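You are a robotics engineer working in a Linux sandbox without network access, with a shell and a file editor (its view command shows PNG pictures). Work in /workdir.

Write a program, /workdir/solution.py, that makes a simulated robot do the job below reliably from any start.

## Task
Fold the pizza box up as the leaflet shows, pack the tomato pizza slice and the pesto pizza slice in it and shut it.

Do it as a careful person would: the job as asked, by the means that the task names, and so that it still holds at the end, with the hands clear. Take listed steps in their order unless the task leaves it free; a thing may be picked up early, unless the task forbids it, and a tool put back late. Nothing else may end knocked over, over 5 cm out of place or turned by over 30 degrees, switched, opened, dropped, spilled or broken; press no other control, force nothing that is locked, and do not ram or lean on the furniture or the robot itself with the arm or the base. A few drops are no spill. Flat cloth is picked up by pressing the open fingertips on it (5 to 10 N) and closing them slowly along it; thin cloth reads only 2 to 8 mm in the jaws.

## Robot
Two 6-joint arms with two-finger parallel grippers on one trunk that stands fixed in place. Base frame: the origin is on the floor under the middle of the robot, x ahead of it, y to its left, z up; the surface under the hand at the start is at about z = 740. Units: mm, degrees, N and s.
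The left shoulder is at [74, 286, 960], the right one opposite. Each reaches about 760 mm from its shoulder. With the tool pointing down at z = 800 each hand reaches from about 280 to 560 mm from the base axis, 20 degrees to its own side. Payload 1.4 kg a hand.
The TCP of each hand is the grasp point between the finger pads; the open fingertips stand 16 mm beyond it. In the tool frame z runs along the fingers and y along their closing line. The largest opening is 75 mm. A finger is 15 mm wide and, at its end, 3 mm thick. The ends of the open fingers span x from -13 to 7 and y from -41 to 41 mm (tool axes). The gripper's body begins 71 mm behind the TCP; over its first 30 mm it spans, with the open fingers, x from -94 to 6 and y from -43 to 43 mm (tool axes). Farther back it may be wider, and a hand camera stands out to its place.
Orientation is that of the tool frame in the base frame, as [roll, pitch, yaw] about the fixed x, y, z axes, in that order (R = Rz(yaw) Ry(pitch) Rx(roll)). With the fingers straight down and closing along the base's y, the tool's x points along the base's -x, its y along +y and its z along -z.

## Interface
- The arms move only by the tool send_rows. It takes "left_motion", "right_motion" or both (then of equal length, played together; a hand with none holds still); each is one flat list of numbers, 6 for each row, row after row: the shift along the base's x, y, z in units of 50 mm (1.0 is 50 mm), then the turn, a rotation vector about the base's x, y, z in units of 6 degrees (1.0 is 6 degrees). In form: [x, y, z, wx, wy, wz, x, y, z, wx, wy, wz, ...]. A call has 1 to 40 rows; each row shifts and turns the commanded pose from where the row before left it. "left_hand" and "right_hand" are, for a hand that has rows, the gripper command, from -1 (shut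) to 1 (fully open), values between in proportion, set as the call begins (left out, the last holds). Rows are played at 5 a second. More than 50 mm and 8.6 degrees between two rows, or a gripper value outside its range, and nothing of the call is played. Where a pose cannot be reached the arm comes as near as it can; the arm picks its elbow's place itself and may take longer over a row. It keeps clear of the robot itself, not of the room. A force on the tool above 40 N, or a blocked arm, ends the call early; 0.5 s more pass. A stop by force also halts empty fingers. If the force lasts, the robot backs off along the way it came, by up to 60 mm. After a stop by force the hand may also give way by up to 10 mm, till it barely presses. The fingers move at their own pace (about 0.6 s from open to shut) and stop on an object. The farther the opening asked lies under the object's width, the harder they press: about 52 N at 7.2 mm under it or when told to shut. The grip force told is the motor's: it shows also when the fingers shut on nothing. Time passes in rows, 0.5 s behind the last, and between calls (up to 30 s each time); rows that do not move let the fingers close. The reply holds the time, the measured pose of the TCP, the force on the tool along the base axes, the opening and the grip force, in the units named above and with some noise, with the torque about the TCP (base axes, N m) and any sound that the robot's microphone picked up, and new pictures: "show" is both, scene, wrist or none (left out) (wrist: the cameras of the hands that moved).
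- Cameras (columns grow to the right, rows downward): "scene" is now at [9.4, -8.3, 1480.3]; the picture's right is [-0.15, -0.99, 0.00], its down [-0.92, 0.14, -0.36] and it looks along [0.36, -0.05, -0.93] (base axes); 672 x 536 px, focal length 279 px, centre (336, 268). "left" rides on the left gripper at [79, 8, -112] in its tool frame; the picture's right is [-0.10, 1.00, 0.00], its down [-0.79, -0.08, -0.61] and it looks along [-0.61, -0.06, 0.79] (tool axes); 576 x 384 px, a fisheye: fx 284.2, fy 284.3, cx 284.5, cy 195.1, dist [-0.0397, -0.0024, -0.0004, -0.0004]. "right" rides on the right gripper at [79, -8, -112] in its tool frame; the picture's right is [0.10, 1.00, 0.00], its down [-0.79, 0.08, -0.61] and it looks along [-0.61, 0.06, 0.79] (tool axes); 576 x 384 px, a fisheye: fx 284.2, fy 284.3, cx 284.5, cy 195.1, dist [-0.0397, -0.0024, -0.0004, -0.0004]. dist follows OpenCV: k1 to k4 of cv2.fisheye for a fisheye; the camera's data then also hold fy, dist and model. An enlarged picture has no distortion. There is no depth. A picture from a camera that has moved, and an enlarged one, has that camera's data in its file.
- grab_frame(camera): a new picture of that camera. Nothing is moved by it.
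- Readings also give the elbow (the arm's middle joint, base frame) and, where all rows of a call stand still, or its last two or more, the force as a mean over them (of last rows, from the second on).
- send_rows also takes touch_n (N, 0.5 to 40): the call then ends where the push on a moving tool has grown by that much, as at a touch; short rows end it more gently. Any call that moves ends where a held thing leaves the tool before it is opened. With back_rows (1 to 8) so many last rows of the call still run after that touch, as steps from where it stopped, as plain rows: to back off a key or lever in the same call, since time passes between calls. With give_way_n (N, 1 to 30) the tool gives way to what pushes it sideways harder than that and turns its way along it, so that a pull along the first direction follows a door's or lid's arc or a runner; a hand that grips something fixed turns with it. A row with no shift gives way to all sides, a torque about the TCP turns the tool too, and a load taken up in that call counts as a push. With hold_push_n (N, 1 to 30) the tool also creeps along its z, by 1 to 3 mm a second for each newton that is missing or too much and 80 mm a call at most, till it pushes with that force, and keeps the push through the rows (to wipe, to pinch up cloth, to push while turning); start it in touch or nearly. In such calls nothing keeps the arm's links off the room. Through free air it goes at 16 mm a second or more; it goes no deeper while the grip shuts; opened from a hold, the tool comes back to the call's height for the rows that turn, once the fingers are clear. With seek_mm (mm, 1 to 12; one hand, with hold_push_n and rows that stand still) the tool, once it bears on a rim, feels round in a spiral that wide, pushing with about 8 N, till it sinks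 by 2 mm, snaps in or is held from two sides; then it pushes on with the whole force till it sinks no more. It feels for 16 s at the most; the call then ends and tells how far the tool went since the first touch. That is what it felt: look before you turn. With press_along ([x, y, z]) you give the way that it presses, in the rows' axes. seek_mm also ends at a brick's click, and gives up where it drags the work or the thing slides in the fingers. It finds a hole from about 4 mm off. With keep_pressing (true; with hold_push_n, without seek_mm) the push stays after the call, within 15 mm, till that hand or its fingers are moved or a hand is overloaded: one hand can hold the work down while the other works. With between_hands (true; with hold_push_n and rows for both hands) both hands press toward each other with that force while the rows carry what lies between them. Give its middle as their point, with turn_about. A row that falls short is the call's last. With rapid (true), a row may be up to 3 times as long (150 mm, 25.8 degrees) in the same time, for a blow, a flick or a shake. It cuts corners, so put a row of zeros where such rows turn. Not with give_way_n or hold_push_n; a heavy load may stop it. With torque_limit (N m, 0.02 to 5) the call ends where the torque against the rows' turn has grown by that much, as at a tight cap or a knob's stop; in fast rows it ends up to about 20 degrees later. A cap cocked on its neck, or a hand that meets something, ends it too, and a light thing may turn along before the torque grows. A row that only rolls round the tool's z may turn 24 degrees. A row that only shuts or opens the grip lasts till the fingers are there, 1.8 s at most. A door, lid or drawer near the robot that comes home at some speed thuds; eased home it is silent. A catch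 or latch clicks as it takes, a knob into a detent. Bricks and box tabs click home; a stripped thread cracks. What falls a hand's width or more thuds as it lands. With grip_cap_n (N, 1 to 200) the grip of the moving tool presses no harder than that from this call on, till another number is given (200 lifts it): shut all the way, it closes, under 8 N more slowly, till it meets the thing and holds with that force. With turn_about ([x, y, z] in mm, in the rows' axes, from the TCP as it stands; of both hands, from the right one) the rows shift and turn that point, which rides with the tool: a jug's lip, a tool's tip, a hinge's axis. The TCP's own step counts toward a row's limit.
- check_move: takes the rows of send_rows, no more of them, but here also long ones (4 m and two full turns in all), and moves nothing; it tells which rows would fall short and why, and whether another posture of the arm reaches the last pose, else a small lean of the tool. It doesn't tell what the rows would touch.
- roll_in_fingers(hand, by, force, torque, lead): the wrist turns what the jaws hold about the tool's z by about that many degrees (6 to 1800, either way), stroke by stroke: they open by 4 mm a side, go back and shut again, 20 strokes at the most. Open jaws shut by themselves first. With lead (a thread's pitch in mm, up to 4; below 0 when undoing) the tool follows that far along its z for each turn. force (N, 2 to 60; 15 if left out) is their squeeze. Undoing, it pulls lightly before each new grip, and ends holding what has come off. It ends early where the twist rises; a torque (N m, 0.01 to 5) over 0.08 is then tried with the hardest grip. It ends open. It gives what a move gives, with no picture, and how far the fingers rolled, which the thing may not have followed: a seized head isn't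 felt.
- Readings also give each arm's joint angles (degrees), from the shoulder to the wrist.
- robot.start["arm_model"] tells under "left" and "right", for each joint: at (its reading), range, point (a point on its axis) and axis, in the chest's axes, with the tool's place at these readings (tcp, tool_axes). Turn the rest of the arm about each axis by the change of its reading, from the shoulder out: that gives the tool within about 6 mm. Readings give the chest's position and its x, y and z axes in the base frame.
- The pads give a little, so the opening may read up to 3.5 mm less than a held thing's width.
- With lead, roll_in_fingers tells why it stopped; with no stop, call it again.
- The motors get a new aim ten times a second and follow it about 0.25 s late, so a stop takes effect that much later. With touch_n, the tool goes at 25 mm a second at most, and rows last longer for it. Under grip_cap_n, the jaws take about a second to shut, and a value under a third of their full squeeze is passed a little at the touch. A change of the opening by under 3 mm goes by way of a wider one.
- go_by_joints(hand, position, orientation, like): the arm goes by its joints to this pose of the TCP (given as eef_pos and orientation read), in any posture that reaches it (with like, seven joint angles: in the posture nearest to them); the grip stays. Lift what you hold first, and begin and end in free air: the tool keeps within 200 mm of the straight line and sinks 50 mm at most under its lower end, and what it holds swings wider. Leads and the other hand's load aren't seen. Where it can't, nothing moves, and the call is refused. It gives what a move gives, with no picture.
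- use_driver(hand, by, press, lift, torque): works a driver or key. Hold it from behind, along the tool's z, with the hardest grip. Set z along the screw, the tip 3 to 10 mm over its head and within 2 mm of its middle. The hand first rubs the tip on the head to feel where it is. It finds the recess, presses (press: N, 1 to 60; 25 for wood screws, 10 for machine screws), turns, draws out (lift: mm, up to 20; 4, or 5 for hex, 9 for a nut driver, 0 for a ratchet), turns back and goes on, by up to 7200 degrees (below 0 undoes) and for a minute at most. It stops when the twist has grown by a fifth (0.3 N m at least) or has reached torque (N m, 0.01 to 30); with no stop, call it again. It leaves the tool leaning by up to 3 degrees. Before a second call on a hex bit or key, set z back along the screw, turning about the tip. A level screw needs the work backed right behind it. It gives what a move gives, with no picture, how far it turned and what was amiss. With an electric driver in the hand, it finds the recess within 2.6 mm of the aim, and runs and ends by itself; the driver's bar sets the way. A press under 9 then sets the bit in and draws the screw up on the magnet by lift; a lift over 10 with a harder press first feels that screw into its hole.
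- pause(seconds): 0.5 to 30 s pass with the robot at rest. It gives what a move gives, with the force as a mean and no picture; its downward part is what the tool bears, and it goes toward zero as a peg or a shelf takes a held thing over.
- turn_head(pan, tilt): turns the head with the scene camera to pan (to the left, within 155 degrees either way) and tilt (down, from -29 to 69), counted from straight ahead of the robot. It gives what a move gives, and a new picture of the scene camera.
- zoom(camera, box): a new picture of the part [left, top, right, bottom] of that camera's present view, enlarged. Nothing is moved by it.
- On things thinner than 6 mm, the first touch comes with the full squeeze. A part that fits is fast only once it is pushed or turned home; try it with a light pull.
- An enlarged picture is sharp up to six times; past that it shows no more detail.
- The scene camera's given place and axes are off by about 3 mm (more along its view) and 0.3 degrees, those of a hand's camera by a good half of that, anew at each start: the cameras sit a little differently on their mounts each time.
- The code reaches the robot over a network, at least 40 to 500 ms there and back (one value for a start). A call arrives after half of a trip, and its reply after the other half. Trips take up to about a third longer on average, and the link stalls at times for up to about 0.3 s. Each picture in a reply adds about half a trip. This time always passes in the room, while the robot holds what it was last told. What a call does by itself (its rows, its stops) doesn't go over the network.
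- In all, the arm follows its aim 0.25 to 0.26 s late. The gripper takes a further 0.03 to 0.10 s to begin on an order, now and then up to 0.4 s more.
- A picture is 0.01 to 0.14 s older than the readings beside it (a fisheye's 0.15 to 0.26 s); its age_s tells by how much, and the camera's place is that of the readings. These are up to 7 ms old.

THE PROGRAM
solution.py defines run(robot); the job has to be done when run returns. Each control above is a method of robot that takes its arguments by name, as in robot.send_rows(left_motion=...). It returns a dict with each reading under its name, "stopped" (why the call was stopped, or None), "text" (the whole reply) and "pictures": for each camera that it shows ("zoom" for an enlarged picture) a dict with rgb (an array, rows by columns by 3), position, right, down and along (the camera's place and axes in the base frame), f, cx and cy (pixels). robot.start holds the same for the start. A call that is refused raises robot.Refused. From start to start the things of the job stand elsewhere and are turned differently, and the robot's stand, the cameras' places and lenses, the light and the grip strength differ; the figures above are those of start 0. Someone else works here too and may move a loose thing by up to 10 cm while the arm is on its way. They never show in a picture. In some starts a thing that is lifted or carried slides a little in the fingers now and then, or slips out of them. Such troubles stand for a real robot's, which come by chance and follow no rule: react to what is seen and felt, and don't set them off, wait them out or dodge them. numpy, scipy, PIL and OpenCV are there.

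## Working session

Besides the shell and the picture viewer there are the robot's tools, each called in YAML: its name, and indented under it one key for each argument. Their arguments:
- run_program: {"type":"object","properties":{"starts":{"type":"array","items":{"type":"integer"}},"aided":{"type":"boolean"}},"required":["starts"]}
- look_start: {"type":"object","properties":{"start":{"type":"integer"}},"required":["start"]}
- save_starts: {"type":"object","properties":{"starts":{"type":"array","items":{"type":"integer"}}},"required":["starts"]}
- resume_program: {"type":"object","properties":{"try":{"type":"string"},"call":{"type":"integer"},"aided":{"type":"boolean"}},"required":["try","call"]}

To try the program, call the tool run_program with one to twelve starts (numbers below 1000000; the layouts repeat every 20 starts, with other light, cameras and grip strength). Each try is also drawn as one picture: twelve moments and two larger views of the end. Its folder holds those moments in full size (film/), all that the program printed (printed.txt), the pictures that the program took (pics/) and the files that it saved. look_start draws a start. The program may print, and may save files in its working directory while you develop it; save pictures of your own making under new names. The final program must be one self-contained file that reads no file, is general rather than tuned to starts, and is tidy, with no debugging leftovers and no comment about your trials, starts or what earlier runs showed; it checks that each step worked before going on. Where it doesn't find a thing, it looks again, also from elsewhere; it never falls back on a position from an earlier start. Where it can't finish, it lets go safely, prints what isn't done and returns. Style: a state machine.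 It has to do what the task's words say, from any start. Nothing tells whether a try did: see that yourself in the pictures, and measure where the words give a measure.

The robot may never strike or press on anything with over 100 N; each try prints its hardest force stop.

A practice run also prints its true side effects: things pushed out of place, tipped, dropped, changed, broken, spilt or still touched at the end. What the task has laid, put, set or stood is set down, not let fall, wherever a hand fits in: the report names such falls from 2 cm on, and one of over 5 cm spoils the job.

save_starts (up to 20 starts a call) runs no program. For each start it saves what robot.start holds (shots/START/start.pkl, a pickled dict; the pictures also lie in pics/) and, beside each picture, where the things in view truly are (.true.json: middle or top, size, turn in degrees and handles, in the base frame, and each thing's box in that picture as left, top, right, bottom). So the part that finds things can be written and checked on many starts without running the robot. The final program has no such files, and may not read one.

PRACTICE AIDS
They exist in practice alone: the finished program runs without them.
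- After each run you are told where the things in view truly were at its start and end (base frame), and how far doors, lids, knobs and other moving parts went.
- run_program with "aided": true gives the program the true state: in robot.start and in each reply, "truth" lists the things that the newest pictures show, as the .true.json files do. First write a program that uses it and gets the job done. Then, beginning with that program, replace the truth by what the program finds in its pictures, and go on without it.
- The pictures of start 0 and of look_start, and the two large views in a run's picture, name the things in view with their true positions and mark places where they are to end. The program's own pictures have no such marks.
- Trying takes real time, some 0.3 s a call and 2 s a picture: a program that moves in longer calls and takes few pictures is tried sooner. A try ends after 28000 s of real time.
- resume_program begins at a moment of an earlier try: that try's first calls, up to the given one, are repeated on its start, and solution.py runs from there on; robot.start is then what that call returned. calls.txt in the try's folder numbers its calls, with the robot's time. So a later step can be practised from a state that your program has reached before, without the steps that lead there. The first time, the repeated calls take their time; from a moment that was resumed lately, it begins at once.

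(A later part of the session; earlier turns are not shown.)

run_program:
  starts: [1,2,7,8,14,12,18,15]
  aided: true

```text
start 1: the program crashed; ended at 32 s after 7 calls; force stops 0; side effects: none; picture: runs/072_start1/film.png
truly, at the start (base frame, mm): pizza box middle [470.0, 170.0, 741.0], turned 14.0 degrees; tomato pizza slice middle [509.0, -116.0, 763.0], turned 141.0 degrees; pizza box inside top [470.0, 171.0, 743.0], turned 14.0 degrees; pesto pizza slice middle [442.0, -190.0, 763.0], turned 134.0 degrees; pizza box left side middle [373.0, 146.0, 741.0], turned to 0.0 degrees (shut 90.0, open 0.0); pizza box left back ear middle [348.0, 247.0, 741.0], turned to 0.0 degrees (shut 90.0, open 0.0); pizza box back wall middle [445.0, 272.0, 741.0], turned to -0.0 degrees (shut 90.0, open 0.0); pizza box left front ear middle [398.0, 43.0, 741.0], turned to 0.0 degrees (shut 90.0, open 0.0); pizza box left lid wing middle [332.0, 350.0, 741.0], turned to 0.0 degrees (shut 90.0, open 0.0); pizza box front wall middle [495.0, 67.0, 741.0], turned to -0.0 degrees (shut 90.0, open 0.0); pizza box lid middle [421.0, 369.0, 741.0], turned to 0.0 degrees (shut 90.0, open 0.0); pizza box wall top middle [500.0, 46.0, 741.0], turned to 0.0 degrees (shut 90.0, open 0.0); pizza box right side middle [567.0, 193.0, 741.0], turned to 0.0 degrees (shut 90.0, open 0.0); pizza box right back ear middle [542.0, 295.0, 741.0], turned to 0.0 degrees (shut 90.0, open 0.0); pizza box inner wall middle [505.0, 25.0, 741.0], turned to 0.0 degrees (shut 90.0, open 0.0); pizza box right lid wing middle [509.0, 393.0, 741.0], turned to 0.0 degrees (shut 90.0, open 0.0)
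truly, at the end (base frame, mm): pizza box middle [470.0, 170.0, 741.0], turned 14.0 degrees; tomato pizza slice middle [509.0, -116.0, 763.0], turned 141.0 degrees; pizza box inside top [470.0, 171.0, 743.0], turned 14.0 degrees; pesto pizza slice middle [442.0, -190.0, 763.0], turned 134.0 degrees; pizza box left side middle [373.0, 146.0, 741.0], turned to 0.0 degrees (shut 90.0, open 0.0); pizza box left back ear middle [348.0, 247.0, 741.0], turned to 0.0 degrees (shut 90.0, open 0.0); pizza box left front ear middle [398.0, 43.0, 741.0], turned to 0.0 degrees (shut 90.0, open 0.0); pizza box back wall middle [445.0, 272.0, 741.0], turned to -0.0 degrees (shut 90.0, open 0.0); pizza box front wall middle [495.0, 67.0, 741.0], turned to -0.0 degrees (shut 90.0, open 0.0); pizza box wall top middle [500.0, 46.0, 741.0], turned to 0.0 degrees (shut 90.0, open 0.0); pizza box inner wall middle [505.0, 25.0, 741.0], turned to 0.0 degrees (shut 90.0, open 0.0); pizza box right side middle [567.0, 193.0, 741.0], turned to 0.0 degrees (shut 90.0, open 0.0); pizza box left lid wing middle [332.0, 350.0, 741.0], turned to 0.0 degrees (shut 90.0, open 0.0); pizza box right back ear middle [542.0, 295.0, 741.0], turned to 0.0 degrees (shut 90.0, open 0.0); pizza box right front ear middle [592.0, 90.0, 741.0], turned to 0.0 degrees (shut 90.0, open 0.0); pizza box lid middle [421.0, 369.0, 741.0], turned to 0.0 degrees (shut 90.0, open 0.0)
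truly, parts that move: pizza box left side turns from 90 (shut) to 0 (open) degrees: 0 at the start, 0 to 0 on the way, 0 at the end; pizza box left back ear turns from 90 (shut) to 0 (open) degrees: 0 at the start, 0 to 0 on the way, 0 at the end; pizza box back wall turns from 90 (shut) to 0 (open) degrees: -0 at the start, -0 to -0 on the way, -0 at the end; pizza box left front ear turns from 90 (shut) to 0 (open) degrees: 0 at the start, 0 to 0 on the way, 0 at the end; pizza box left lid wing turns from 90 (shut) to 0 (open) degrees: 0 at the start, 0 to 0 on the way, 0 at the end; pizza box front wall turns from 90 (shut) to 0 (open) degrees: -0 at the start, -0 to -0 on the way, -0 at the end; pizza box lid turns from 90 (shut) to 0 (open) degrees: 0 at the start, 0 to 0 on the way, 0 at the end; pizza box wall top turns from 90 (shut) to 0 (open) degrees: 0 at the start, 0 to 0 on the way, 0 at the end
Traceback (most recent call last):
  File "solution.py", line 2053, in run
    JOB.run()
    ~~~~~~~^^
  File "solution.py", line 1831, in run
    state = getattr(self, state)()
  File "solution.py", line 2036, in g
    try: r=f(s)
           ~^^^
  File "solution.py", line 1878, in side_walls
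    self.fold(name, wanted=94, least=88, goal=160, hold=20)
    ~~~~~~~~~^^^^^^^^^^^^^^^^^^^^^^^^^^^^^^^^^^^^^^^^^^^^^^
  File "solution.py", line 1332, in fold
    bent = self.stroke(name, goal, hold, (0, 12, -12)[count % 3] * (angle < 10))
  File "solution.py", line 2015, in strk
    a=s.tilt(name); r=_stroke(s,name,goal,hold,along); T=tangles(LAST['r'])
                      ~~~~~~~^^^^^^^^^^^^^^^^^^^^^^^^
  File "solution.py", line 1356, in stroke
    self.approach(hand, hover(45), OPEN)
    ~~~~~~~~~~~~~^^^^^^^^^^^^^^^^^^^^^^^
  File "solution.py", line 1112, in approach
    self.look(hand, self.travel(hand, placed(box, pose), floor, width=width, cap=200, still=2, show='wrist'))
    ~~~~~~~~~^^^^^^^^^^^^^^^^^^^^^^^^^^^^^^^^^^^^^^^^^^^^^^^^^^^^^^^^^^^^^^^^^^^^^^^^^^^^^^^^^^^^^^^^^^^^^^^^
  File "solution.py", line 1100, in look
    if self.belief.update(hand, Picture(reply['pictures'][hand]), share):
       ~~~~~~~~~~~~~~~~~~^^^^^^^^^^^^^^^^^^^^^^^^^^^^^^^^^^^^^^^^^^^^^^^
TypeError: upd() takes 3 positional arguments but 4 were given

start 2: the program crashed; ended at 32 s after 7 calls; force stops 0; side effects: none; picture: runs/072_start2/film.png
truly, at the start (base frame, mm): pizza box middle [384.0, 166.0, 741.0], turned 21.0 degrees; tomato pizza slice middle [326.0, -122.0, 763.0], turned 117.0 degrees; pizza box inside top [383.0, 168.0, 743.0], turned 21.0 degrees; pesto pizza slice middle [234.0, -162.0, 763.0], turned 110.0 degrees; serving board middle [280.0, -142.0, 746.0], turned 114.0 degrees; pizza box back wall middle [347.0, 265.0, 741.0], turned to -0.0 degrees (shut 90.0, open 0.0); pizza box left side middle [290.0, 131.0, 741.0], turned to 0.0 degrees (shut 90.0, open 0.0); pizza box left back ear middle [254.0, 229.0, 741.0],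 turned to 0.0 degrees (shut 90.0, open 0.0); pizza box left front ear middle [327.0, 32.0, 741.0], turned to 0.0 degrees (shut 90.0, open 0.0); pizza box right side middle [478.0, 201.0, 741.0], turned to 0.0 degrees (shut 90.0, open 0.0); pizza box right back ear middle [441.0, 299.0, 741.0], turned to 0.0 degrees (shut 90.0, open 0.0); pizza box front wall middle [421.0, 67.0, 741.0], turned to -0.0 degrees (shut 90.0, open 0.0); pizza box lid middle [312.0, 358.0, 741.0], turned to 0.0 degrees (shut 90.0, open 0.0); pizza box wall top middle [428.0, 47.0, 741.0], turned to 0.0 degrees (shut 90.0, open 0.0); pizza box inner wall middle [436.0, 27.0, 741.0], turned to 0.0 degrees (shut 90.0, open 0.0); pizza box left lid wing middle [226.0, 329.0, 741.0], turned to 0.0 degrees (shut 90.0, open 0.0)
truly, at the end (base frame, mm): pizza box middle [384.0, 166.0, 741.0], turned 21.0 degrees; tomato pizza slice middle [326.0, -122.0, 763.0], turned 117.0 degrees; pizza box inside top [383.0, 168.0, 743.0], turned 21.0 degrees; pesto pizza slice middle [234.0, -162.0, 763.0], turned 110.0 degrees; pizza box left side middle [290.0, 131.0, 741.0], turned to 0.0 degrees (shut 90.0, open 0.0); pizza box left back ear middle [254.0, 229.0, 741.0], turned to 0.0 degrees (shut 90.0, open 0.0); pizza box left front ear middle [327.0, 32.0, 741.0], turned to 0.0 degrees (shut 90.0, open 0.0); pizza box back wall middle [347.0, 265.0, 741.0], turned to -0.0 degrees (shut 90.0, open 0.0); pizza box front wall middle [421.0, 67.0, 741.0], turned to -0.0 degrees (shut 90.0, open 0.0); pizza box wall top middle [428.0, 47.0, 741.0], turned to 0.0 degrees (shut 90.0, open 0.0); pizza box inner wall middle [436.0, 27.0, 741.0], turned to 0.0 degrees (shut 90.0, open 0.0); pizza box right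 side middle [478.0, 201.0, 741.0], turned to 0.0 degrees (shut 90.0, open 0.0); pizza box left lid wing middle [226.0, 329.0, 741.0], turned to 0.0 degrees (shut 90.0, open 0.0); pizza box right back ear middle [441.0, 299.0, 741.0], turned to 0.0 degrees (shut 90.0, open 0.0); pizza box right front ear middle [514.0, 102.0, 741.0], turned to 0.0 degrees (shut 90.0, open 0.0); pizza box lid middle [312.0, 358.0, 741.0], turned to 0.0 degrees (shut 90.0, open 0.0)
truly, parts that move: pizza box back wall turns from 90 (shut) to 0 (open) degrees: -0 at the start, -0 to -0 on the way, -0 at the end; pizza box left side turns from 90 (shut) to 0 (open) degrees: 0 at the start, 0 to 0 on the way, 0 at the end; pizza box left back ear turns from 90 (shut) to 0 (open) degrees: 0 at the start, 0 to 0 on the way, 0 at the end; pizza box left front ear turns from 90 (shut) to 0 (open) degrees: 0 at the start, 0 to 0 on the way, 0 at the end; pizza box right side turns from 90 (shut) to 0 (open) degrees: 0 at the start, 0 to 0 on the way, 0 at the end; pizza box right back ear turns from 90 (shut) to 0 (open) degrees: 0 at the start, 0 to 0 on the way, 0 at the end; pizza box front wall turns from 90 (shut) to 0 (open) degrees: -0 at the start, -0 to -0 on the way, -0 at the end; pizza box lid turns from 90 (shut) to 0 (open) degrees: 0 at the start, 0 to 0 on the way, 0 at the end
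Traceback (most recent call last):
  File "solution.py", line 2053, in run
    JOB.run()
    ~~~~~~~^^
  File "solution.py", line 1831, in run
    state = getattr(self, state)()
  File "solution.py", line 2036, in g
    try: r=f(s)
           ~^^^
  File "solution.py", line 1878, in side_walls
    self.fold(name, wanted=94, least=88, goal=160, hold=20)
    ~~~~~~~~~^^^^^^^^^^^^^^^^^^^^^^^^^^^^^^^^^^^^^^^^^^^^^^
  File "solution.py", line 1332, in fold
    bent = self.stroke(name, goal, hold, (0, 12, -12)[count % 3] * (angle < 10))
  File "solution.py", line 2015, in strk
    a=s.tilt(name); r=_stroke(s,name,goal,hold,along); T=tangles(LAST['r'])
                      ~~~~~~~^^^^^^^^^^^^^^^^^^^^^^^^
  File "solution.py", line 1356, in stroke
    self.approach(hand, hover(45), OPEN)
    ~~~~~~~~~~~~~^^^^^^^^^^^^^^^^^^^^^^^
  File "solution.py", line 1112, in approach
    self.look(hand, self.travel(hand, placed(box, pose), floor, width=width, cap=200, still=2, show='wrist'))
    ~~~~~~~~~^^^^^^^^^^^^^^^^^^^^^^^^^^^^^^^^^^^^^^^^^^^^^^^^^^^^^^^^^^^^^^^^^^^^^^^^^^^^^^^^^^^^^^^^^^^^^^^^
  File "solution.py", line 1100, in look
    if self.belief.update(hand, Picture(reply['pictures'][hand]), share):
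       ~~~~~~~~~~~~~~~~~~^^^^^^^^^^^^^^^^^^^^^^^^^^^^^^^^^^^^^^^^^^^^^^^
TypeError: upd() takes 3 positional arguments but 4 were given

start 7: the program crashed; ended at 36 s after 8 calls; force stops 0; side effects: none; picture: runs/072_start7/film.png
truly, at the start (base frame, mm): pizza box middle [251.0, 49.0, 741.0], turned -23.0 degrees; tomato pizza slice middle [309.0, -332.0, 763.0], turned 17.0 degrees; pizza box inside top [251.0, 51.0, 743.0], turned -23.0 degrees; pesto pizza slice middle [286.0, -235.0, 763.0], turned 10.0 degrees; serving board middle [297.0, -283.0, 746.0], turned 14.0 degrees; pizza box lid flap middle [367.0, 327.0, 741.0], turned to 0.0 degrees (shut 90.0, open 0.0); pizza box left lid wing middle [247.0, 276.0, 741.0], turned to 0.0 degrees (shut 90.0, open 0.0); pizza box lid middle [330.0, 238.0, 741.0], turned to 0.0 degrees (shut 90.0, open 0.0); pizza box right front ear middle [301.0, -87.0, 741.0], turned to 0.0 degrees (shut 90.0, open 0.0); pizza box right lid wing middle [415.0, 206.0, 741.0], turned to 0.0 degrees (shut 90.0, open 0.0); pizza box inner wall middle [193.0, -88.0, 741.0], turned to 0.0 degrees (shut 90.0, open 0.0); pizza box left back ear middle [199.0, 184.0, 741.0], turned to 0.0 degrees (shut 90.0, open 0.0); pizza box wall top middle [201.0, -68.0, 741.0], turned to 0.0 degrees (shut 90.0, open 0.0); pizza box back wall middle [291.0, 146.0, 741.0], turned to -0.0 degrees (shut 90.0, open 0.0); pizza box front wall middle [210.0, -48.0, 741.0], turned to -0.0 degrees (shut 90.0, open 0.0); pizza box right side middle [343.0, 10.0, 741.0], turned to 0.0 degrees (shut 90.0, open 0.0)
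truly, at the end (base frame, mm): pizza box middle [251.0, 49.0, 741.0], turned -23.0 degrees; tomato pizza slice middle [309.0, -332.0, 763.0], turned 17.0 degrees; pizza box inside top [251.0, 51.0, 743.0], turned -23.0 degrees; pesto pizza slice middle [286.0, -235.0, 763.0], turned 10.0 degrees; pizza box right side middle [343.0, 10.0, 741.0], turned to 0.0 degrees (shut 90.0, open 0.0); pizza box right back ear middle [383.0, 107.0, 741.0], turned to 0.0 degrees (shut 90.0, open 0.0); pizza box right front ear middle [301.0, -87.0, 741.0], turned to 0.0 degrees (shut 90.0, open 0.0); pizza box back wall middle [291.0, 146.0, 741.0], turned to -0.0 degrees (shut 90.0, open 0.0); pizza box front wall middle [210.0, -48.0, 741.0], turned to -0.0 degrees (shut 90.0, open 0.0); pizza box wall top middle [201.0, -68.0, 741.0], turned to 0.0 degrees (shut 90.0, open 0.0); pizza box inner wall middle [193.0, -88.0, 741.0], turned to 0.0 degrees (shut 90.0, open 0.0); pizza box left side middle [158.0, 88.0, 741.0], turned to 0.0 degrees (shut 90.0, open 0.0); pizza box right lid wing middle [415.0, 206.0, 741.0], turned to 0.0 degrees (shut 90.0, open 0.0); pizza box left back ear middle [199.0, 184.0, 741.0], turned to 0.0 degrees (shut 90.0, open 0.0); leaflet middle [566.0, 51.0, 873.0], turned -90.0 degrees; pizza box left front ear middle [117.0, -10.0, 741.0], turned to 0.0 degrees (shut 90.0, open 0.0)
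truly, parts that move: pizza box lid flap turns from 90 (shut) to 0 (open) degrees: 0 at the start, 0 to 0 on the way, 0 at the end; pizza box left lid wing turns from 90 (shut) to 0 (open) degrees: 0 at the start, 0 to 0 on the way, 0 at the end; pizza box lid turns from 90 (shut) to 0 (open) degrees: 0 at the start, 0 to 0 on the way, 0 at the end; pizza box right front ear turns from 90 (shut) to 0 (open) degrees: 0 at the start, 0 to 0 on the way, 0 at the end; pizza box right lid wing turns from 90 (shut) to 0 (open) degrees: 0 at the start, 0 to 0 on the way, 0 at the end; pizza box inner wall turns from 90 (shut) to 0 (open) degrees: 0 at the start, 0 to 0 on the way, 0 at the end; pizza box left back ear turns from 90 (shut) to 0 (open) degrees: 0 at the start, 0 to 0 on the way, 0 at the end; pizza box wall top turns from 90 (shut) to 0 (open) degrees: 0 at the start, 0 to 0 on the way, 0 at the end
Traceback (most recent call last):
  File "solution.py", line 2053, in run
    JOB.run()
    ~~~~~~~^^
  File "solution.py", line 1831, in run
    state = getattr(self, state)()
  File "solution.py", line 2036, in g
    try: r=f(s)
           ~^^^
  File "solution.py", line 1878, in side_walls
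    self.fold(name, wanted=94, least=88, goal=160, hold=20)
    ~~~~~~~~~^^^^^^^^^^^^^^^^^^^^^^^^^^^^^^^^^^^^^^^^^^^^^^
  File "solution.py", line 1332, in fold
    bent = self.stroke(name, goal, hold, (0, 12, -12)[count % 3] * (angle < 10))
  File "solution.py", line 2015, in strk
    a=s.tilt(name); r=_stroke(s,name,goal,hold,along); T=tangles(LAST['r'])
                      ~~~~~~~^^^^^^^^^^^^^^^^^^^^^^^^
  File "solution.py", line 1356, in stroke
    self.approach(hand, hover(45), OPEN)
    ~~~~~~~~~~~~~^^^^^^^^^^^^^^^^^^^^^^^
  File "solution.py", line 1112, in approach
    self.look(hand, self.travel(hand, placed(box, pose), floor, width=width, cap=200, still=2, show='wrist'))
    ~~~~~~~~~^^^^^^^^^^^^^^^^^^^^^^^^^^^^^^^^^^^^^^^^^^^^^^^^^^^^^^^^^^^^^^^^^^^^^^^^^^^^^^^^^^^^^^^^^^^^^^^^
  File "solution.py", line 1100, in look
    if self.belief.update(hand, Picture(reply['pictures'][hand]), share):
       ~~~~~~~~~~~~~~~~~~^^^^^^^^^^^^^^^^^^^^^^^^^^^^^^^^^^^^^^^^^^^^^^^
TypeError: upd() takes 3 positional arguments but 4 were given

start 8: the program crashed; ended at 32 s after 7 calls; force stops 0; side effects: none; picture: runs/072_start8/film.png
truly, at the start (base frame, mm): pizza box middle [290.0, 194.0, 741.0], turned 49.0 degrees; tomato pizza slice middle [433.0, -151.0, 763.0], turned -104.0 degrees; pizza box inside top [289.0, 195.0, 743.0], turned 49.0 degrees; pesto pizza slice middle [529.0, -180.0, 763.0], turned -111.0 degrees; slim beaker middle [400.0, -690.0, 796.0], turned -90.0 degrees; pizza box left side middle [224.0, 118.0, 741.0], turned to 0.0 degrees (shut 90.0, open 0.0); pizza box front wall middle [369.0, 124.0, 741.0], turned to -0.0 degrees (shut 90.0, open 0.0); pizza box wall top middle [386.0, 110.0, 741.0], turned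 to 0.0 degrees (shut 90.0, open 0.0); pizza box left front ear middle [304.0, 49.0, 741.0], turned to 0.0 degrees (shut 90.0, open 0.0); pizza box right side middle [356.0, 269.0, 741.0], turned to 0.0 degrees (shut 90.0, open 0.0); pizza box back wall middle [211.0, 263.0, 741.0], turned to -0.0 degrees (shut 90.0, open 0.0); pizza box inner wall middle [402.0, 96.0, 741.0], turned to 0.0 degrees (shut 90.0, open 0.0); pizza box left back ear middle [146.0, 188.0, 741.0], turned to 0.0 degrees (shut 90.0, open 0.0); pizza box right front ear middle [436.0, 199.0, 741.0], turned to 0.0 degrees (shut 90.0, open 0.0); pizza box right back ear middle [277.0, 338.0, 741.0], turned to 0.0 degrees (shut 90.0, open 0.0); beaker ring middle [257.0, -739.0, 748.0], turned -82.0 degrees
truly, at the end (base frame, mm): pizza box middle [290.0, 194.0, 741.0], turned 49.0 degrees; tomato pizza slice middle [433.0, -151.0, 763.0], turned -104.0 degrees; pizza box inside top [289.0, 195.0, 743.0], turned 49.0 degrees; pesto pizza slice middle [529.0, -180.0, 763.0], turned -111.0 degrees; pizza box right side middle [356.0, 269.0, 741.0], turned to 0.0 degrees (shut 90.0, open 0.0); pizza box right back ear middle [277.0, 338.0, 741.0], turned to 0.0 degrees (shut 90.0, open 0.0); pizza box right front ear middle [436.0, 199.0, 741.0], turned to 0.0 degrees (shut 90.0, open 0.0); pizza box back wall middle [211.0, 263.0, 741.0], turned to -0.0 degrees (shut 90.0, open 0.0); pizza box front wall middle [369.0, 124.0, 741.0], turned to -0.0 degrees (shut 90.0, open 0.0); pizza box wall top middle [386.0, 110.0, 741.0], turned to 0.0 degrees (shut 90.0, open 0.0); pizza box inner wall middle [402.0, 96.0, 741.0], turned to 0.0 degrees (shut 90.0, open 0.0); pizza box left side middle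 [224.0, 118.0, 741.0], turned to 0.0 degrees (shut 90.0, open 0.0); pizza box right lid wing middle [194.0, 399.0, 741.0], turned to 0.0 degrees (shut 90.0, open 0.0); pizza box left back ear middle [146.0, 188.0, 741.0], turned to 0.0 degrees (shut 90.0, open 0.0); pizza box lid middle [136.0, 329.0, 741.0], turned to -0.0 degrees (shut 90.0, open 0.0); pizza box left front ear middle [304.0, 49.0, 741.0], turned to 0.0 degrees (shut 90.0, open 0.0)
truly, parts that move: pizza box left side turns from 90 (shut) to 0 (open) degrees: 0 at the start, 0 to 0 on the way, 0 at the end; pizza box front wall turns from 90 (shut) to 0 (open) degrees: -0 at the start, -0 to -0 on the way, -0 at the end; pizza box wall top turns from 90 (shut) to 0 (open) degrees: 0 at the start, 0 to 0 on the way, 0 at the end; pizza box left front ear turns from 90 (shut) to 0 (open) degrees: 0 at the start, 0 to 0 on the way, 0 at the end; pizza box right side turns from 90 (shut) to 0 (open) degrees: 0 at the start, 0 to 0 on the way, 0 at the end; pizza box back wall turns from 90 (shut) to 0 (open) degrees: -0 at the start, -0 to -0 on the way, -0 at the end; pizza box inner wall turns from 90 (shut) to 0 (open) degrees: 0 at the start, 0 to 0 on the way, 0 at the end; pizza box left back ear turns from 90 (shut) to 0 (open) degrees: 0 at the start, 0 to 0 on the way, 0 at the end
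Traceback (most recent call last):
  File "solution.py", line 2053, in run
    JOB.run()
    ~~~~~~~^^
  File "solution.py", line 1831, in run
    state = getattr(self, state)()
  File "solution.py", line 2036, in g
    try: r=f(s)
           ~^^^
  File "solution.py", line 1878, in side_walls
    self.fold(name, wanted=94, least=88, goal=160, hold=20)
    ~~~~~~~~~^^^^^^^^^^^^^^^^^^^^^^^^^^^^^^^^^^^^^^^^^^^^^^
  File "solution.py", line 1332, in fold
    bent = self.stroke(name, goal, hold, (0, 12, -12)[count % 3] * (angle < 10))
  File "solution.py", line 2015, in strk
    a=s.tilt(name); r=_stroke(s,name,goal,hold,along); T=tangles(LAST['r'])
                      ~~~~~~~^^^^^^^^^^^^^^^^^^^^^^^^
  File "solution.py", line 1356, in stroke
    self.approach(hand, hover(45), OPEN)
    ~~~~~~~~~~~~~^^^^^^^^^^^^^^^^^^^^^^^
  File "solution.py", line 1112, in approach
    self.look(hand, self.travel(hand, placed(box, pose), floor, width=width, cap=200, still=2, show='wrist'))
    ~~~~~~~~~^^^^^^^^^^^^^^^^^^^^^^^^^^^^^^^^^^^^^^^^^^^^^^^^^^^^^^^^^^^^^^^^^^^^^^^^^^^^^^^^^^^^^^^^^^^^^^^^
  File "solution.py", line 1100, in look
    if self.belief.update(hand, Picture(reply['pictures'][hand]), share):
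       ~~~~~~~~~~~~~~~~~~^^^^^^^^^^^^^^^^^^^^^^^^^^^^^^^^^^^^^^^^^^^^^^^
TypeError: upd() takes 3 positional arguments but 4 were given

start 14: the program crashed; ended at 35 s after 7 calls; force stops 0; side effects: none; picture: runs/072_start14/film.png
truly, at the start (base frame, mm): pizza box middle [363.0, 202.0, 741.0], turned -16.0 degrees; tomato pizza slice middle [617.0, -100.0, 763.0], turned 61.0 degrees; pizza box inside top [363.0, 203.0, 743.0], turned -16.0 degrees; pesto pizza slice middle [532.0, -48.0, 763.0], turned 54.0 degrees; slim beaker middle [500.0, -640.0, 796.0], turned -90.0 degrees; pizza box left side middle [266.0, 229.0, 741.0], turned to 0.0 degrees (shut 90.0, open 0.0); pizza box left front ear middle [238.0, 127.0, 741.0], turned to 0.0 degrees (shut 90.0, open 0.0); pizza box front wall middle [334.0, 100.0, 741.0], turned to -0.0 degrees (shut 90.0, open 0.0); pizza box wall top middle [328.0, 79.0, 741.0], turned to 0.0 degrees (shut 90.0, open 0.0); beaker ring middle [357.0, -689.0, 748.0], turned -82.0 degrees; pizza box inner wall middle [322.0, 59.0, 741.0], turned to 0.0 degrees (shut 90.0, open 0.0); pizza box left back ear middle [295.0, 330.0, 741.0], turned to 0.0 degrees (shut 90.0, open 0.0); pizza box back wall middle [392.0, 303.0, 741.0], turned to -0.0 degrees (shut 90.0, open 0.0); pizza box right side middle [459.0, 174.0, 741.0], turned to 0.0 degrees (shut 90.0, open 0.0); pizza box right front ear middle [430.0, 72.0, 741.0], turned to 0.0 degrees (shut 90.0, open 0.0); pizza box right back ear middle [487.0, 275.0, 741.0], turned to 0.0 degrees (shut 90.0, open 0.0)
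truly, at the end (base frame, mm): pizza box middle [363.0, 202.0, 741.0], turned -16.0 degrees; tomato pizza slice middle [617.0, -100.0, 763.0], turned 61.0 degrees; pizza box inside top [363.0, 203.0, 743.0], turned -16.0 degrees; pesto pizza slice middle [532.0, -48.0, 763.0], turned 54.0 degrees; pizza box left side middle [266.0, 229.0, 741.0], turned to 0.0 degrees (shut 90.0, open 0.0); pizza box left back ear middle [295.0, 330.0, 741.0], turned to 0.0 degrees (shut 90.0, open 0.0); pizza box left front ear middle [238.0, 127.0, 741.0], turned to 0.0 degrees (shut 90.0, open 0.0); pizza box back wall middle [392.0, 303.0, 741.0], turned to -0.0 degrees (shut 90.0, open 0.0); pizza box front wall middle [334.0, 100.0, 741.0], turned to -0.0 degrees (shut 90.0, open 0.0); pizza box wall top middle [328.0, 79.0, 741.0], turned to 0.0 degrees (shut 90.0, open 0.0); pizza box inner wall middle [322.0, 59.0, 741.0], turned to 0.0 degrees (shut 90.0, open 0.0); pizza box right side middle [459.0, 174.0, 741.0], turned to 0.0 degrees (shut 90.0, open 0.0); pizza box left lid wing middle [332.0, 427.0, 741.0], turned to 0.0 degrees (shut 90.0, open 0.0); pizza box right back ear middle [487.0, 275.0, 741.0], turned to 0.0 degrees (shut 90.0, open 0.0); pizza box right front ear middle [430.0, 72.0, 741.0], turned to 0.0 degrees (shut 90.0, open 0.0); pizza box lid middle [419.0, 399.0, 741.0], turned to 0.0 degrees (shut 90.0, open 0.0)
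truly, parts that move: pizza box left side turns from 90 (shut) to 0 (open) degrees: 0 at the start, 0 to 0 on the way, 0 at the end; pizza box left front ear turns from 90 (shut) to 0 (open) degrees: 0 at the start, 0 to 0 on the way, 0 at the end; pizza box front wall turns from 90 (shut) to 0 (open) degrees: -0 at the start, -0 to -0 on the way, -0 at the end; pizza box wall top turns from 90 (shut) to 0 (open) degrees: 0 at the start, 0 to 0 on the way, 0 at the end; pizza box inner wall turns from 90 (shut) to 0 (open) degrees: 0 at the start, 0 to 0 on the way, 0 at the end; pizza box left back ear turns from 90 (shut) to 0 (open) degrees: 0 at the start, 0 to 0 on the way, 0 at the end; pizza box back wall turns from 90 (shut) to 0 (open) degrees: -0 at the start, -0 to -0 on the way, -0 at the end; pizza box right side turns from 90 (shut) to 0 (open) degrees: 0 at the start, 0 to 0 on the way, 0 at the end
Traceback (most recent call last):
  File "solution.py", line 2053, in run
    JOB.run()
    ~~~~~~~^^
  File "solution.py", line 1831, in run
    state = getattr(self, state)()
  File "solution.py", line 2036, in g
    try: r=f(s)
           ~^^^
  File "solution.py", line 1878, in side_walls
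    self.fold(name, wanted=94, least=88, goal=160, hold=20)
    ~~~~~~~~~^^^^^^^^^^^^^^^^^^^^^^^^^^^^^^^^^^^^^^^^^^^^^^
  File "solution.py", line 1332, in fold
    bent = self.stroke(name, goal, hold, (0, 12, -12)[count % 3] * (angle < 10))
  File "solution.py", line 2015, in strk
    a=s.tilt(name); r=_stroke(s,name,goal,hold,along); T=tangles(LAST['r'])
                      ~~~~~~~^^^^^^^^^^^^^^^^^^^^^^^^
  File "solution.py", line 1356, in stroke
    self.approach(hand, hover(45), OPEN)
    ~~~~~~~~~~~~~^^^^^^^^^^^^^^^^^^^^^^^
  File "solution.py", line 1112, in approach
    self.look(hand, self.travel(hand, placed(box, pose), floor, width=width, cap=200, still=2, show='wrist'))
    ~~~~~~~~~^^^^^^^^^^^^^^^^^^^^^^^^^^^^^^^^^^^^^^^^^^^^^^^^^^^^^^^^^^^^^^^^^^^^^^^^^^^^^^^^^^^^^^^^^^^^^^^^
  File "solution.py", line 1100, in look
    if self.belief.update(hand, Picture(reply['pictures'][hand]), share):
       ~~~~~~~~~~~~~~~~~~^^^^^^^^^^^^^^^^^^^^^^^^^^^^^^^^^^^^^^^^^^^^^^^
TypeError: upd() takes 3 positional arguments but 4 were given

start 12: the program crashed; ended at 34 s after 7 calls; force stops 0; side effects: none; picture: runs/072_start12/film.png
truly, at the start (base frame, mm): pizza box middle [413.0, 233.0, 741.0], turned -30.0 degrees; tomato pizza slice middle [512.0, -158.0, 763.0], turned -128.0 degrees; pizza box inside top [414.0, 234.0, 743.0], turned -30.0 degrees; pesto pizza slice middle [587.0, -223.0, 763.0], turned -135.0 degrees; pizza box inner wall middle [339.0, 104.0, 741.0], turned to 0.0 degrees (shut 90.0, open 0.0); pizza box wall top middle [350.0, 122.0, 741.0], turned to 0.0 degrees (shut 90.0, open 0.0); pizza box front wall middle [360.0, 141.0, 741.0], turned to -0.0 degrees (shut 90.0, open 0.0); pizza box left front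 ear middle [273.0, 190.0, 741.0], turned to 0.0 degrees (shut 90.0, open 0.0); pizza box right front ear middle [447.0, 91.0, 741.0], turned to 0.0 degrees (shut 90.0, open 0.0); pizza box left side middle [326.0, 283.0, 741.0], turned to 0.0 degrees (shut 90.0, open 0.0); pizza box right side middle [500.0, 183.0, 741.0], turned to 0.0 degrees (shut 90.0, open 0.0); pizza box back wall middle [465.0, 324.0, 741.0], turned to -0.0 degrees (shut 90.0, open 0.0); slim beaker middle [450.0, -690.0, 796.0], turned -90.0 degrees; pizza box left back ear middle [378.0, 373.0, 741.0], turned to 0.0 degrees (shut 90.0, open 0.0); beaker ring middle [307.0, -739.0, 748.0], turned -82.0 degrees; pizza box right back ear middle [551.0, 274.0, 741.0], turned to 0.0 degrees (shut 90.0, open 0.0)
truly, at the end (base frame, mm): pizza box middle [413.0, 233.0, 741.0], turned -30.0 degrees; tomato pizza slice middle [512.0, -158.0, 763.0], turned -128.0 degrees; pizza box inside top [414.0, 234.0, 743.0], turned -30.0 degrees; pesto pizza slice middle [587.0, -223.0, 763.0], turned -135.0 degrees; pizza box left side middle [326.0, 283.0, 741.0], turned to 0.0 degrees (shut 90.0, open 0.0); pizza box left back ear middle [378.0, 373.0, 741.0], turned to 0.0 degrees (shut 90.0, open 0.0); pizza box left front ear middle [273.0, 190.0, 741.0], turned to 0.0 degrees (shut 90.0, open 0.0); pizza box front wall middle [360.0, 141.0, 741.0], turned to -0.0 degrees (shut 90.0, open 0.0); pizza box back wall middle [465.0, 324.0, 741.0], turned to -0.0 degrees (shut 90.0, open 0.0); pizza box wall top middle [350.0, 122.0, 741.0], turned to 0.0 degrees (shut 90.0, open 0.0); pizza box inner wall middle [339.0, 104.0, 741.0], turned to 0.0 degrees (shut 90.0, open 0.0); pizza box right side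 middle [500.0, 183.0, 741.0], turned to 0.0 degrees (shut 90.0, open 0.0); pizza box left lid wing middle [437.0, 458.0, 741.0], turned to 0.0 degrees (shut 90.0, open 0.0); pizza box right back ear middle [551.0, 274.0, 741.0], turned to 0.0 degrees (shut 90.0, open 0.0); pizza box right front ear middle [447.0, 91.0, 741.0], turned to 0.0 degrees (shut 90.0, open 0.0); pizza box lid middle [515.0, 411.0, 741.0], turned to 0.0 degrees (shut 90.0, open 0.0)
truly, parts that move: pizza box inner wall turns from 90 (shut) to 0 (open) degrees: 0 at the start, 0 to 0 on the way, 0 at the end; pizza box wall top turns from 90 (shut) to 0 (open) degrees: 0 at the start, 0 to 0 on the way, 0 at the end; pizza box front wall turns from 90 (shut) to 0 (open) degrees: -0 at the start, -0 to -0 on the way, -0 at the end; pizza box left front ear turns from 90 (shut) to 0 (open) degrees: 0 at the start, 0 to 0 on the way, 0 at the end; pizza box right front ear turns from 90 (shut) to 0 (open) degrees: 0 at the start, 0 to 0 on the way, 0 at the end; pizza box left side turns from 90 (shut) to 0 (open) degrees: 0 at the start, 0 to 0 on the way, 0 at the end; pizza box right side turns from 90 (shut) to 0 (open) degrees: 0 at the start, 0 to 0 on the way, 0 at the end; pizza box back wall turns from 90 (shut) to 0 (open) degrees: -0 at the start, -0 to -0 on the way, -0 at the end
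Traceback (most recent call last):
  File "solution.py", line 2053, in run
    JOB.run()
    ~~~~~~~^^
  File "solution.py", line 1831, in run
    state = getattr(self, state)()
  File "solution.py", line 2036, in g
    try: r=f(s)
           ~^^^
  File "solution.py", line 1878, in side_walls
    self.fold(name, wanted=94, least=88, goal=160, hold=20)
    ~~~~~~~~~^^^^^^^^^^^^^^^^^^^^^^^^^^^^^^^^^^^^^^^^^^^^^^
  File "solution.py", line 1332, in fold
    bent = self.stroke(name, goal, hold, (0, 12, -12)[count % 3] * (angle < 10))
  File "solution.py", line 2015, in strk
    a=s.tilt(name); r=_stroke(s,name,goal,hold,along); T=tangles(LAST['r'])
                      ~~~~~~~^^^^^^^^^^^^^^^^^^^^^^^^
  File "solution.py", line 1356, in stroke
    self.approach(hand, hover(45), OPEN)
    ~~~~~~~~~~~~~^^^^^^^^^^^^^^^^^^^^^^^
  File "solution.py", line 1112, in approach
    self.look(hand, self.travel(hand, placed(box, pose), floor, width=width, cap=200, still=2, show='wrist'))
    ~~~~~~~~~^^^^^^^^^^^^^^^^^^^^^^^^^^^^^^^^^^^^^^^^^^^^^^^^^^^^^^^^^^^^^^^^^^^^^^^^^^^^^^^^^^^^^^^^^^^^^^^^
  File "solution.py", line 1100, in look
    if self.belief.update(hand, Picture(reply['pictures'][hand]), share):
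       ~~~~~~~~~~~~~~~~~~^^^^^^^^^^^^^^^^^^^^^^^^^^^^^^^^^^^^^^^^^^^^^^^
TypeError: upd() takes 3 positional arguments but 4 were given

start 18: the program crashed; ended at 35 s after 7 calls; force stops 0; side effects: none; picture: runs/072_start18/film.png
truly, at the start (base frame, mm): pizza box middle [452.0, 62.0, 741.0], turned -13.0 degrees; tomato pizza slice middle [501.0, -224.0, 763.0], turned 92.0 degrees; pizza box inside top [452.0, 64.0, 743.0], turned -13.0 degrees; pesto pizza slice middle [401.0, -222.0, 763.0], turned 85.0 degrees; serving board middle [451.0, -223.0, 746.0], turned 89.0 degrees; pizza box inner wall middle [419.0, -83.0, 741.0], turned to 0.0 degrees (shut 90.0, open 0.0); pizza box wall top middle [424.0, -62.0, 741.0], turned to 0.0 degrees (shut 90.0, open 0.0); pizza box front wall middle [429.0, -40.0, 741.0], turned to -0.0 degrees (shut 90.0, open 0.0); pizza box left front ear middle [331.0, -19.0, 741.0], turned to 0.0 degrees (shut 90.0, open 0.0); pizza box left lid wing middle [409.0, 285.0, 741.0], turned to 0.0 degrees (shut 90.0, open 0.0); pizza box right front ear middle [526.0, -63.0, 741.0], turned to 0.0 degrees (shut 90.0, open 0.0); pizza box lid flap middle [519.0, 356.0, 741.0], turned to 0.0 degrees (shut 90.0, open 0.0); pizza box left back ear middle [378.0, 186.0, 741.0], turned to 0.0 degrees (shut 90.0, open 0.0); pizza box lid middle [497.0, 262.0, 741.0], turned to 0.0 degrees (shut 90.0, open 0.0); pizza box left side middle [354.0, 85.0, 741.0], turned to 0.0 degrees (shut 90.0, open 0.0); pizza box right side middle [550.0, 40.0, 741.0], turned to 0.0 degrees (shut 90.0, open 0.0)
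truly, at the end (base frame, mm): pizza box middle [452.0, 62.0, 741.0], turned -13.0 degrees; tomato pizza slice middle [501.0, -224.0, 763.0], turned 92.0 degrees; pizza box inside top [452.0, 64.0, 743.0], turned -13.0 degrees; pesto pizza slice middle [401.0, -222.0, 763.0], turned 85.0 degrees; pizza box left side middle [354.0, 85.0, 741.0], turned to 0.0 degrees (shut 90.0, open 0.0); pizza box left front ear middle [331.0, -19.0, 741.0], turned to 0.0 degrees (shut 90.0, open 0.0); pizza box left back ear middle [378.0, 186.0, 741.0], turned to 0.0 degrees (shut 90.0, open 0.0); pizza box front wall middle [429.0, -40.0, 741.0], turned to -0.0 degrees (shut 90.0, open 0.0); pizza box back wall middle [475.0, 165.0, 741.0], turned to -0.0 degrees (shut 90.0, open 0.0); pizza box wall top middle [424.0, -62.0, 741.0], turned to 0.0 degrees (shut 90.0, open 0.0); pizza box inner wall middle [419.0, -83.0, 741.0], turned to 0.0 degrees (shut 90.0, open 0.0); pizza box right side middle [550.0, 40.0, 741.0], turned to 0.0 degrees (shut 90.0, open 0.0); pizza box left lid wing middle [409.0, 285.0, 741.0], turned to 0.0 degrees (shut 90.0, open 0.0); pizza box right front ear middle [526.0, -63.0, 741.0], turned to 0.0 degrees (shut 90.0, open 0.0); pizza box right back ear middle [572.0, 142.0, 741.0], turned to 0.0 degrees (shut 90.0, open 0.0); pizza box lid middle [497.0, 262.0, 741.0], turned to 0.0 degrees (shut 90.0, open 0.0)
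truly, parts that move: pizza box inner wall turns from 90 (shut) to 0 (open) degrees: 0 at the start, 0 to 0 on the way, 0 at the end; pizza box wall top turns from 90 (shut) to 0 (open) degrees: 0 at the start, 0 to 0 on the way, 0 at the end; pizza box front wall turns from 90 (shut) to 0 (open) degrees: -0 at the start, -0 to -0 on the way, -0 at the end; pizza box left front ear turns from 90 (shut) to 0 (open) degrees: 0 at the start, 0 to 0 on the way, 0 at the end; pizza box left lid wing turns from 90 (shut) to 0 (open) degrees: 0 at the start, 0 to 0 on the way, 0 at the end; pizza box right front ear turns from 90 (shut) to 0 (open) degrees: 0 at the start, 0 to 0 on the way, 0 at the end; pizza box lid flap turns from 90 (shut) to 0 (open) degrees: 0 at the start, 0 to 0 on the way, 0 at the end; pizza box left back ear turns from 90 (shut) to 0 (open) degrees: 0 at the start, 0 to 0 on the way, 0 at the end
Traceback (most recent call last):
  File "solution.py", line 2053, in run
    JOB.run()
    ~~~~~~~^^
  File "solution.py", line 1831, in run
    state = getattr(self, state)()
  File "solution.py", line 2036, in g
    try: r=f(s)
           ~^^^
  File "solution.py", line 1878, in side_walls
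    self.fold(name, wanted=94, least=88, goal=160, hold=20)
    ~~~~~~~~~^^^^^^^^^^^^^^^^^^^^^^^^^^^^^^^^^^^^^^^^^^^^^^
  File "solution.py", line 1332, in fold
    bent = self.stroke(name, goal, hold, (0, 12, -12)[count % 3] * (angle < 10))
  File "solution.py", line 2015, in strk
    a=s.tilt(name); r=_stroke(s,name,goal,hold,along); T=tangles(LAST['r'])
                      ~~~~~~~^^^^^^^^^^^^^^^^^^^^^^^^
  File "solution.py", line 1356, in stroke
    self.approach(hand, hover(45), OPEN)
    ~~~~~~~~~~~~~^^^^^^^^^^^^^^^^^^^^^^^
  File "solution.py", line 1112, in approach
    self.look(hand, self.travel(hand, placed(box, pose), floor, width=width, cap=200, still=2, show='wrist'))
    ~~~~~~~~~^^^^^^^^^^^^^^^^^^^^^^^^^^^^^^^^^^^^^^^^^^^^^^^^^^^^^^^^^^^^^^^^^^^^^^^^^^^^^^^^^^^^^^^^^^^^^^^^
  File "solution.py", line 1100, in look
    if self.belief.update(hand, Picture(reply['pictures'][hand]), share):
       ~~~~~~~~~~~~~~~~~~^^^^^^^^^^^^^^^^^^^^^^^^^^^^^^^^^^^^^^^^^^^^^^^
TypeError: upd() takes 3 positional arguments but 4 were given

start 15: the program crashed; ended at 31 s after 7 calls; force stops 0; side effects: none; picture: runs/072_start15/film.png
truly, at the start (base frame, mm): pizza box middle [342.0, 265.0, 741.0], turned -7.0 degrees; tomato pizza slice middle [589.0, -79.0, 763.0], turned 75.0 degrees; pizza box inside top [342.0, 267.0, 743.0], turned -7.0 degrees; pesto pizza slice middle [494.0, -47.0, 763.0], turned 68.0 degrees; pizza box left side middle [242.0, 277.0, 741.0], turned to 0.0 degrees (shut 90.0, open 0.0); pizza box front wall middle [330.0, 161.0, 741.0], turned to -0.0 degrees (shut 90.0, open 0.0); pizza box left front ear middle [230.0, 171.0, 741.0], turned to 0.0 degrees (shut 90.0, open 0.0); pizza box wall top middle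 [327.0, 139.0, 741.0], turned to 0.0 degrees (shut 90.0, open 0.0); pizza box back wall middle [354.0, 370.0, 741.0], turned to -0.0 degrees (shut 90.0, open 0.0); pizza box inner wall middle [325.0, 118.0, 741.0], turned to 0.0 degrees (shut 90.0, open 0.0); pizza box right side middle [441.0, 254.0, 741.0], turned to 0.0 degrees (shut 90.0, open 0.0); pizza box left back ear middle [254.0, 380.0, 741.0], turned to 0.0 degrees (shut 90.0, open 0.0); pizza box right front ear middle [429.0, 149.0, 741.0], turned to 0.0 degrees (shut 90.0, open 0.0); pizza box right back ear middle [453.0, 358.0, 741.0], turned to 0.0 degrees (shut 90.0, open 0.0); pizza box lid middle [365.0, 469.0, 741.0], turned to 0.0 degrees (shut 90.0, open 0.0); pizza box left lid wing middle [275.0, 482.0, 741.0], turned to 0.0 degrees (shut 90.0, open 0.0)
truly, at the end (base frame, mm): pizza box middle [342.0, 265.0, 741.0], turned -7.0 degrees; tomato pizza slice middle [589.0, -79.0, 763.0], turned 75.0 degrees; pizza box inside top [342.0, 267.0, 743.0], turned -7.0 degrees; pesto pizza slice middle [494.0, -47.0, 763.0], turned 68.0 degrees; pizza box right side middle [441.0, 254.0, 741.0], turned to 0.0 degrees (shut 90.0, open 0.0); pizza box right back ear middle [453.0, 358.0, 741.0], turned to 0.0 degrees (shut 90.0, open 0.0); pizza box right front ear middle [429.0, 149.0, 741.0], turned to 0.0 degrees (shut 90.0, open 0.0); pizza box back wall middle [354.0, 370.0, 741.0], turned to -0.0 degrees (shut 90.0, open 0.0); pizza box front wall middle [330.0, 161.0, 741.0], turned to -0.0 degrees (shut 90.0, open 0.0); pizza box wall top middle [327.0, 139.0, 741.0], turned to 0.0 degrees (shut 90.0, open 0.0); pizza box inner wall middle [325.0, 118.0, 741.0], turned to 0.0 degrees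 (shut 90.0, open 0.0); pizza box left side middle [242.0, 277.0, 741.0], turned to 0.0 degrees (shut 90.0, open 0.0); pizza box right lid wing middle [456.0, 461.0, 741.0], turned to 0.0 degrees (shut 90.0, open 0.0); pizza box left back ear middle [254.0, 380.0, 741.0], turned to 0.0 degrees (shut 90.0, open 0.0); pizza box lid middle [365.0, 469.0, 741.0], turned to 0.0 degrees (shut 90.0, open 0.0); pizza box left front ear middle [230.0, 171.0, 741.0], turned to 0.0 degrees (shut 90.0, open 0.0)
truly, parts that move: pizza box left side turns from 90 (shut) to 0 (open) degrees: 0 at the start, 0 to 0 on the way, 0 at the end; pizza box front wall turns from 90 (shut) to 0 (open) degrees: -0 at the start, -0 to -0 on the way, -0 at the end; pizza box left front ear turns from 90 (shut) to 0 (open) degrees: 0 at the start, 0 to 0 on the way, 0 at the end; pizza box wall top turns from 90 (shut) to 0 (open) degrees: 0 at the start, 0 to 0 on the way, 0 at the end; pizza box back wall turns from 90 (shut) to 0 (open) degrees: -0 at the start, -0 to -0 on the way, -0 at the end; pizza box inner wall turns from 90 (shut) to 0 (open) degrees: 0 at the start, 0 to 0 on the way, 0 at the end; pizza box right side turns from 90 (shut) to 0 (open) degrees: 0 at the start, 0 to 0 on the way, 0 at the end; pizza box left back ear turns from 90 (shut) to 0 (open) degrees: 0 at the start, 0 to 0 on the way, 0 at the end
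Traceback (most recent call last):
  File "solution.py", line 2053, in run
    JOB.run()
    ~~~~~~~^^
  File "solution.py", line 1831, in run
    state = getattr(self, state)()
  File "solution.py", line 2036, in g
    try: r=f(s)
           ~^^^
  File "solution.py", line 1878, in side_walls
    self.fold(name, wanted=94, least=88, goal=160, hold=20)
    ~~~~~~~~~^^^^^^^^^^^^^^^^^^^^^^^^^^^^^^^^^^^^^^^^^^^^^^
  File "solution.py", line 1332, in fold
    bent = self.stroke(name, goal, hold, (0, 12, -12)[count % 3] * (angle < 10))
  File "solution.py", line 2015, in strk
    a=s.tilt(name); r=_stroke(s,name,goal,hold,along); T=tangles(LAST['r'])
                      ~~~~~~~^^^^^^^^^^^^^^^^^^^^^^^^
  File "solution.py", line 1356, in stroke
    self.approach(hand, hover(45), OPEN)
    ~~~~~~~~~~~~~^^^^^^^^^^^^^^^^^^^^^^^
  File "solution.py", line 1112, in approach
    self.look(hand, self.travel(hand, placed(box, pose), floor, width=width, cap=200, still=2, show='wrist'))
    ~~~~~~~~~^^^^^^^^^^^^^^^^^^^^^^^^^^^^^^^^^^^^^^^^^^^^^^^^^^^^^^^^^^^^^^^^^^^^^^^^^^^^^^^^^^^^^^^^^^^^^^^^
  File "solution.py", line 1100, in look
    if self.belief.update(hand, Picture(reply['pictures'][hand]), share):
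       ~~~~~~~~~~~~~~~~~~^^^^^^^^^^^^^^^^^^^^^^^^^^^^^^^^^^^^^^^^^^^^^^^
TypeError: upd() takes 3 positional arguments but 4 were given
```

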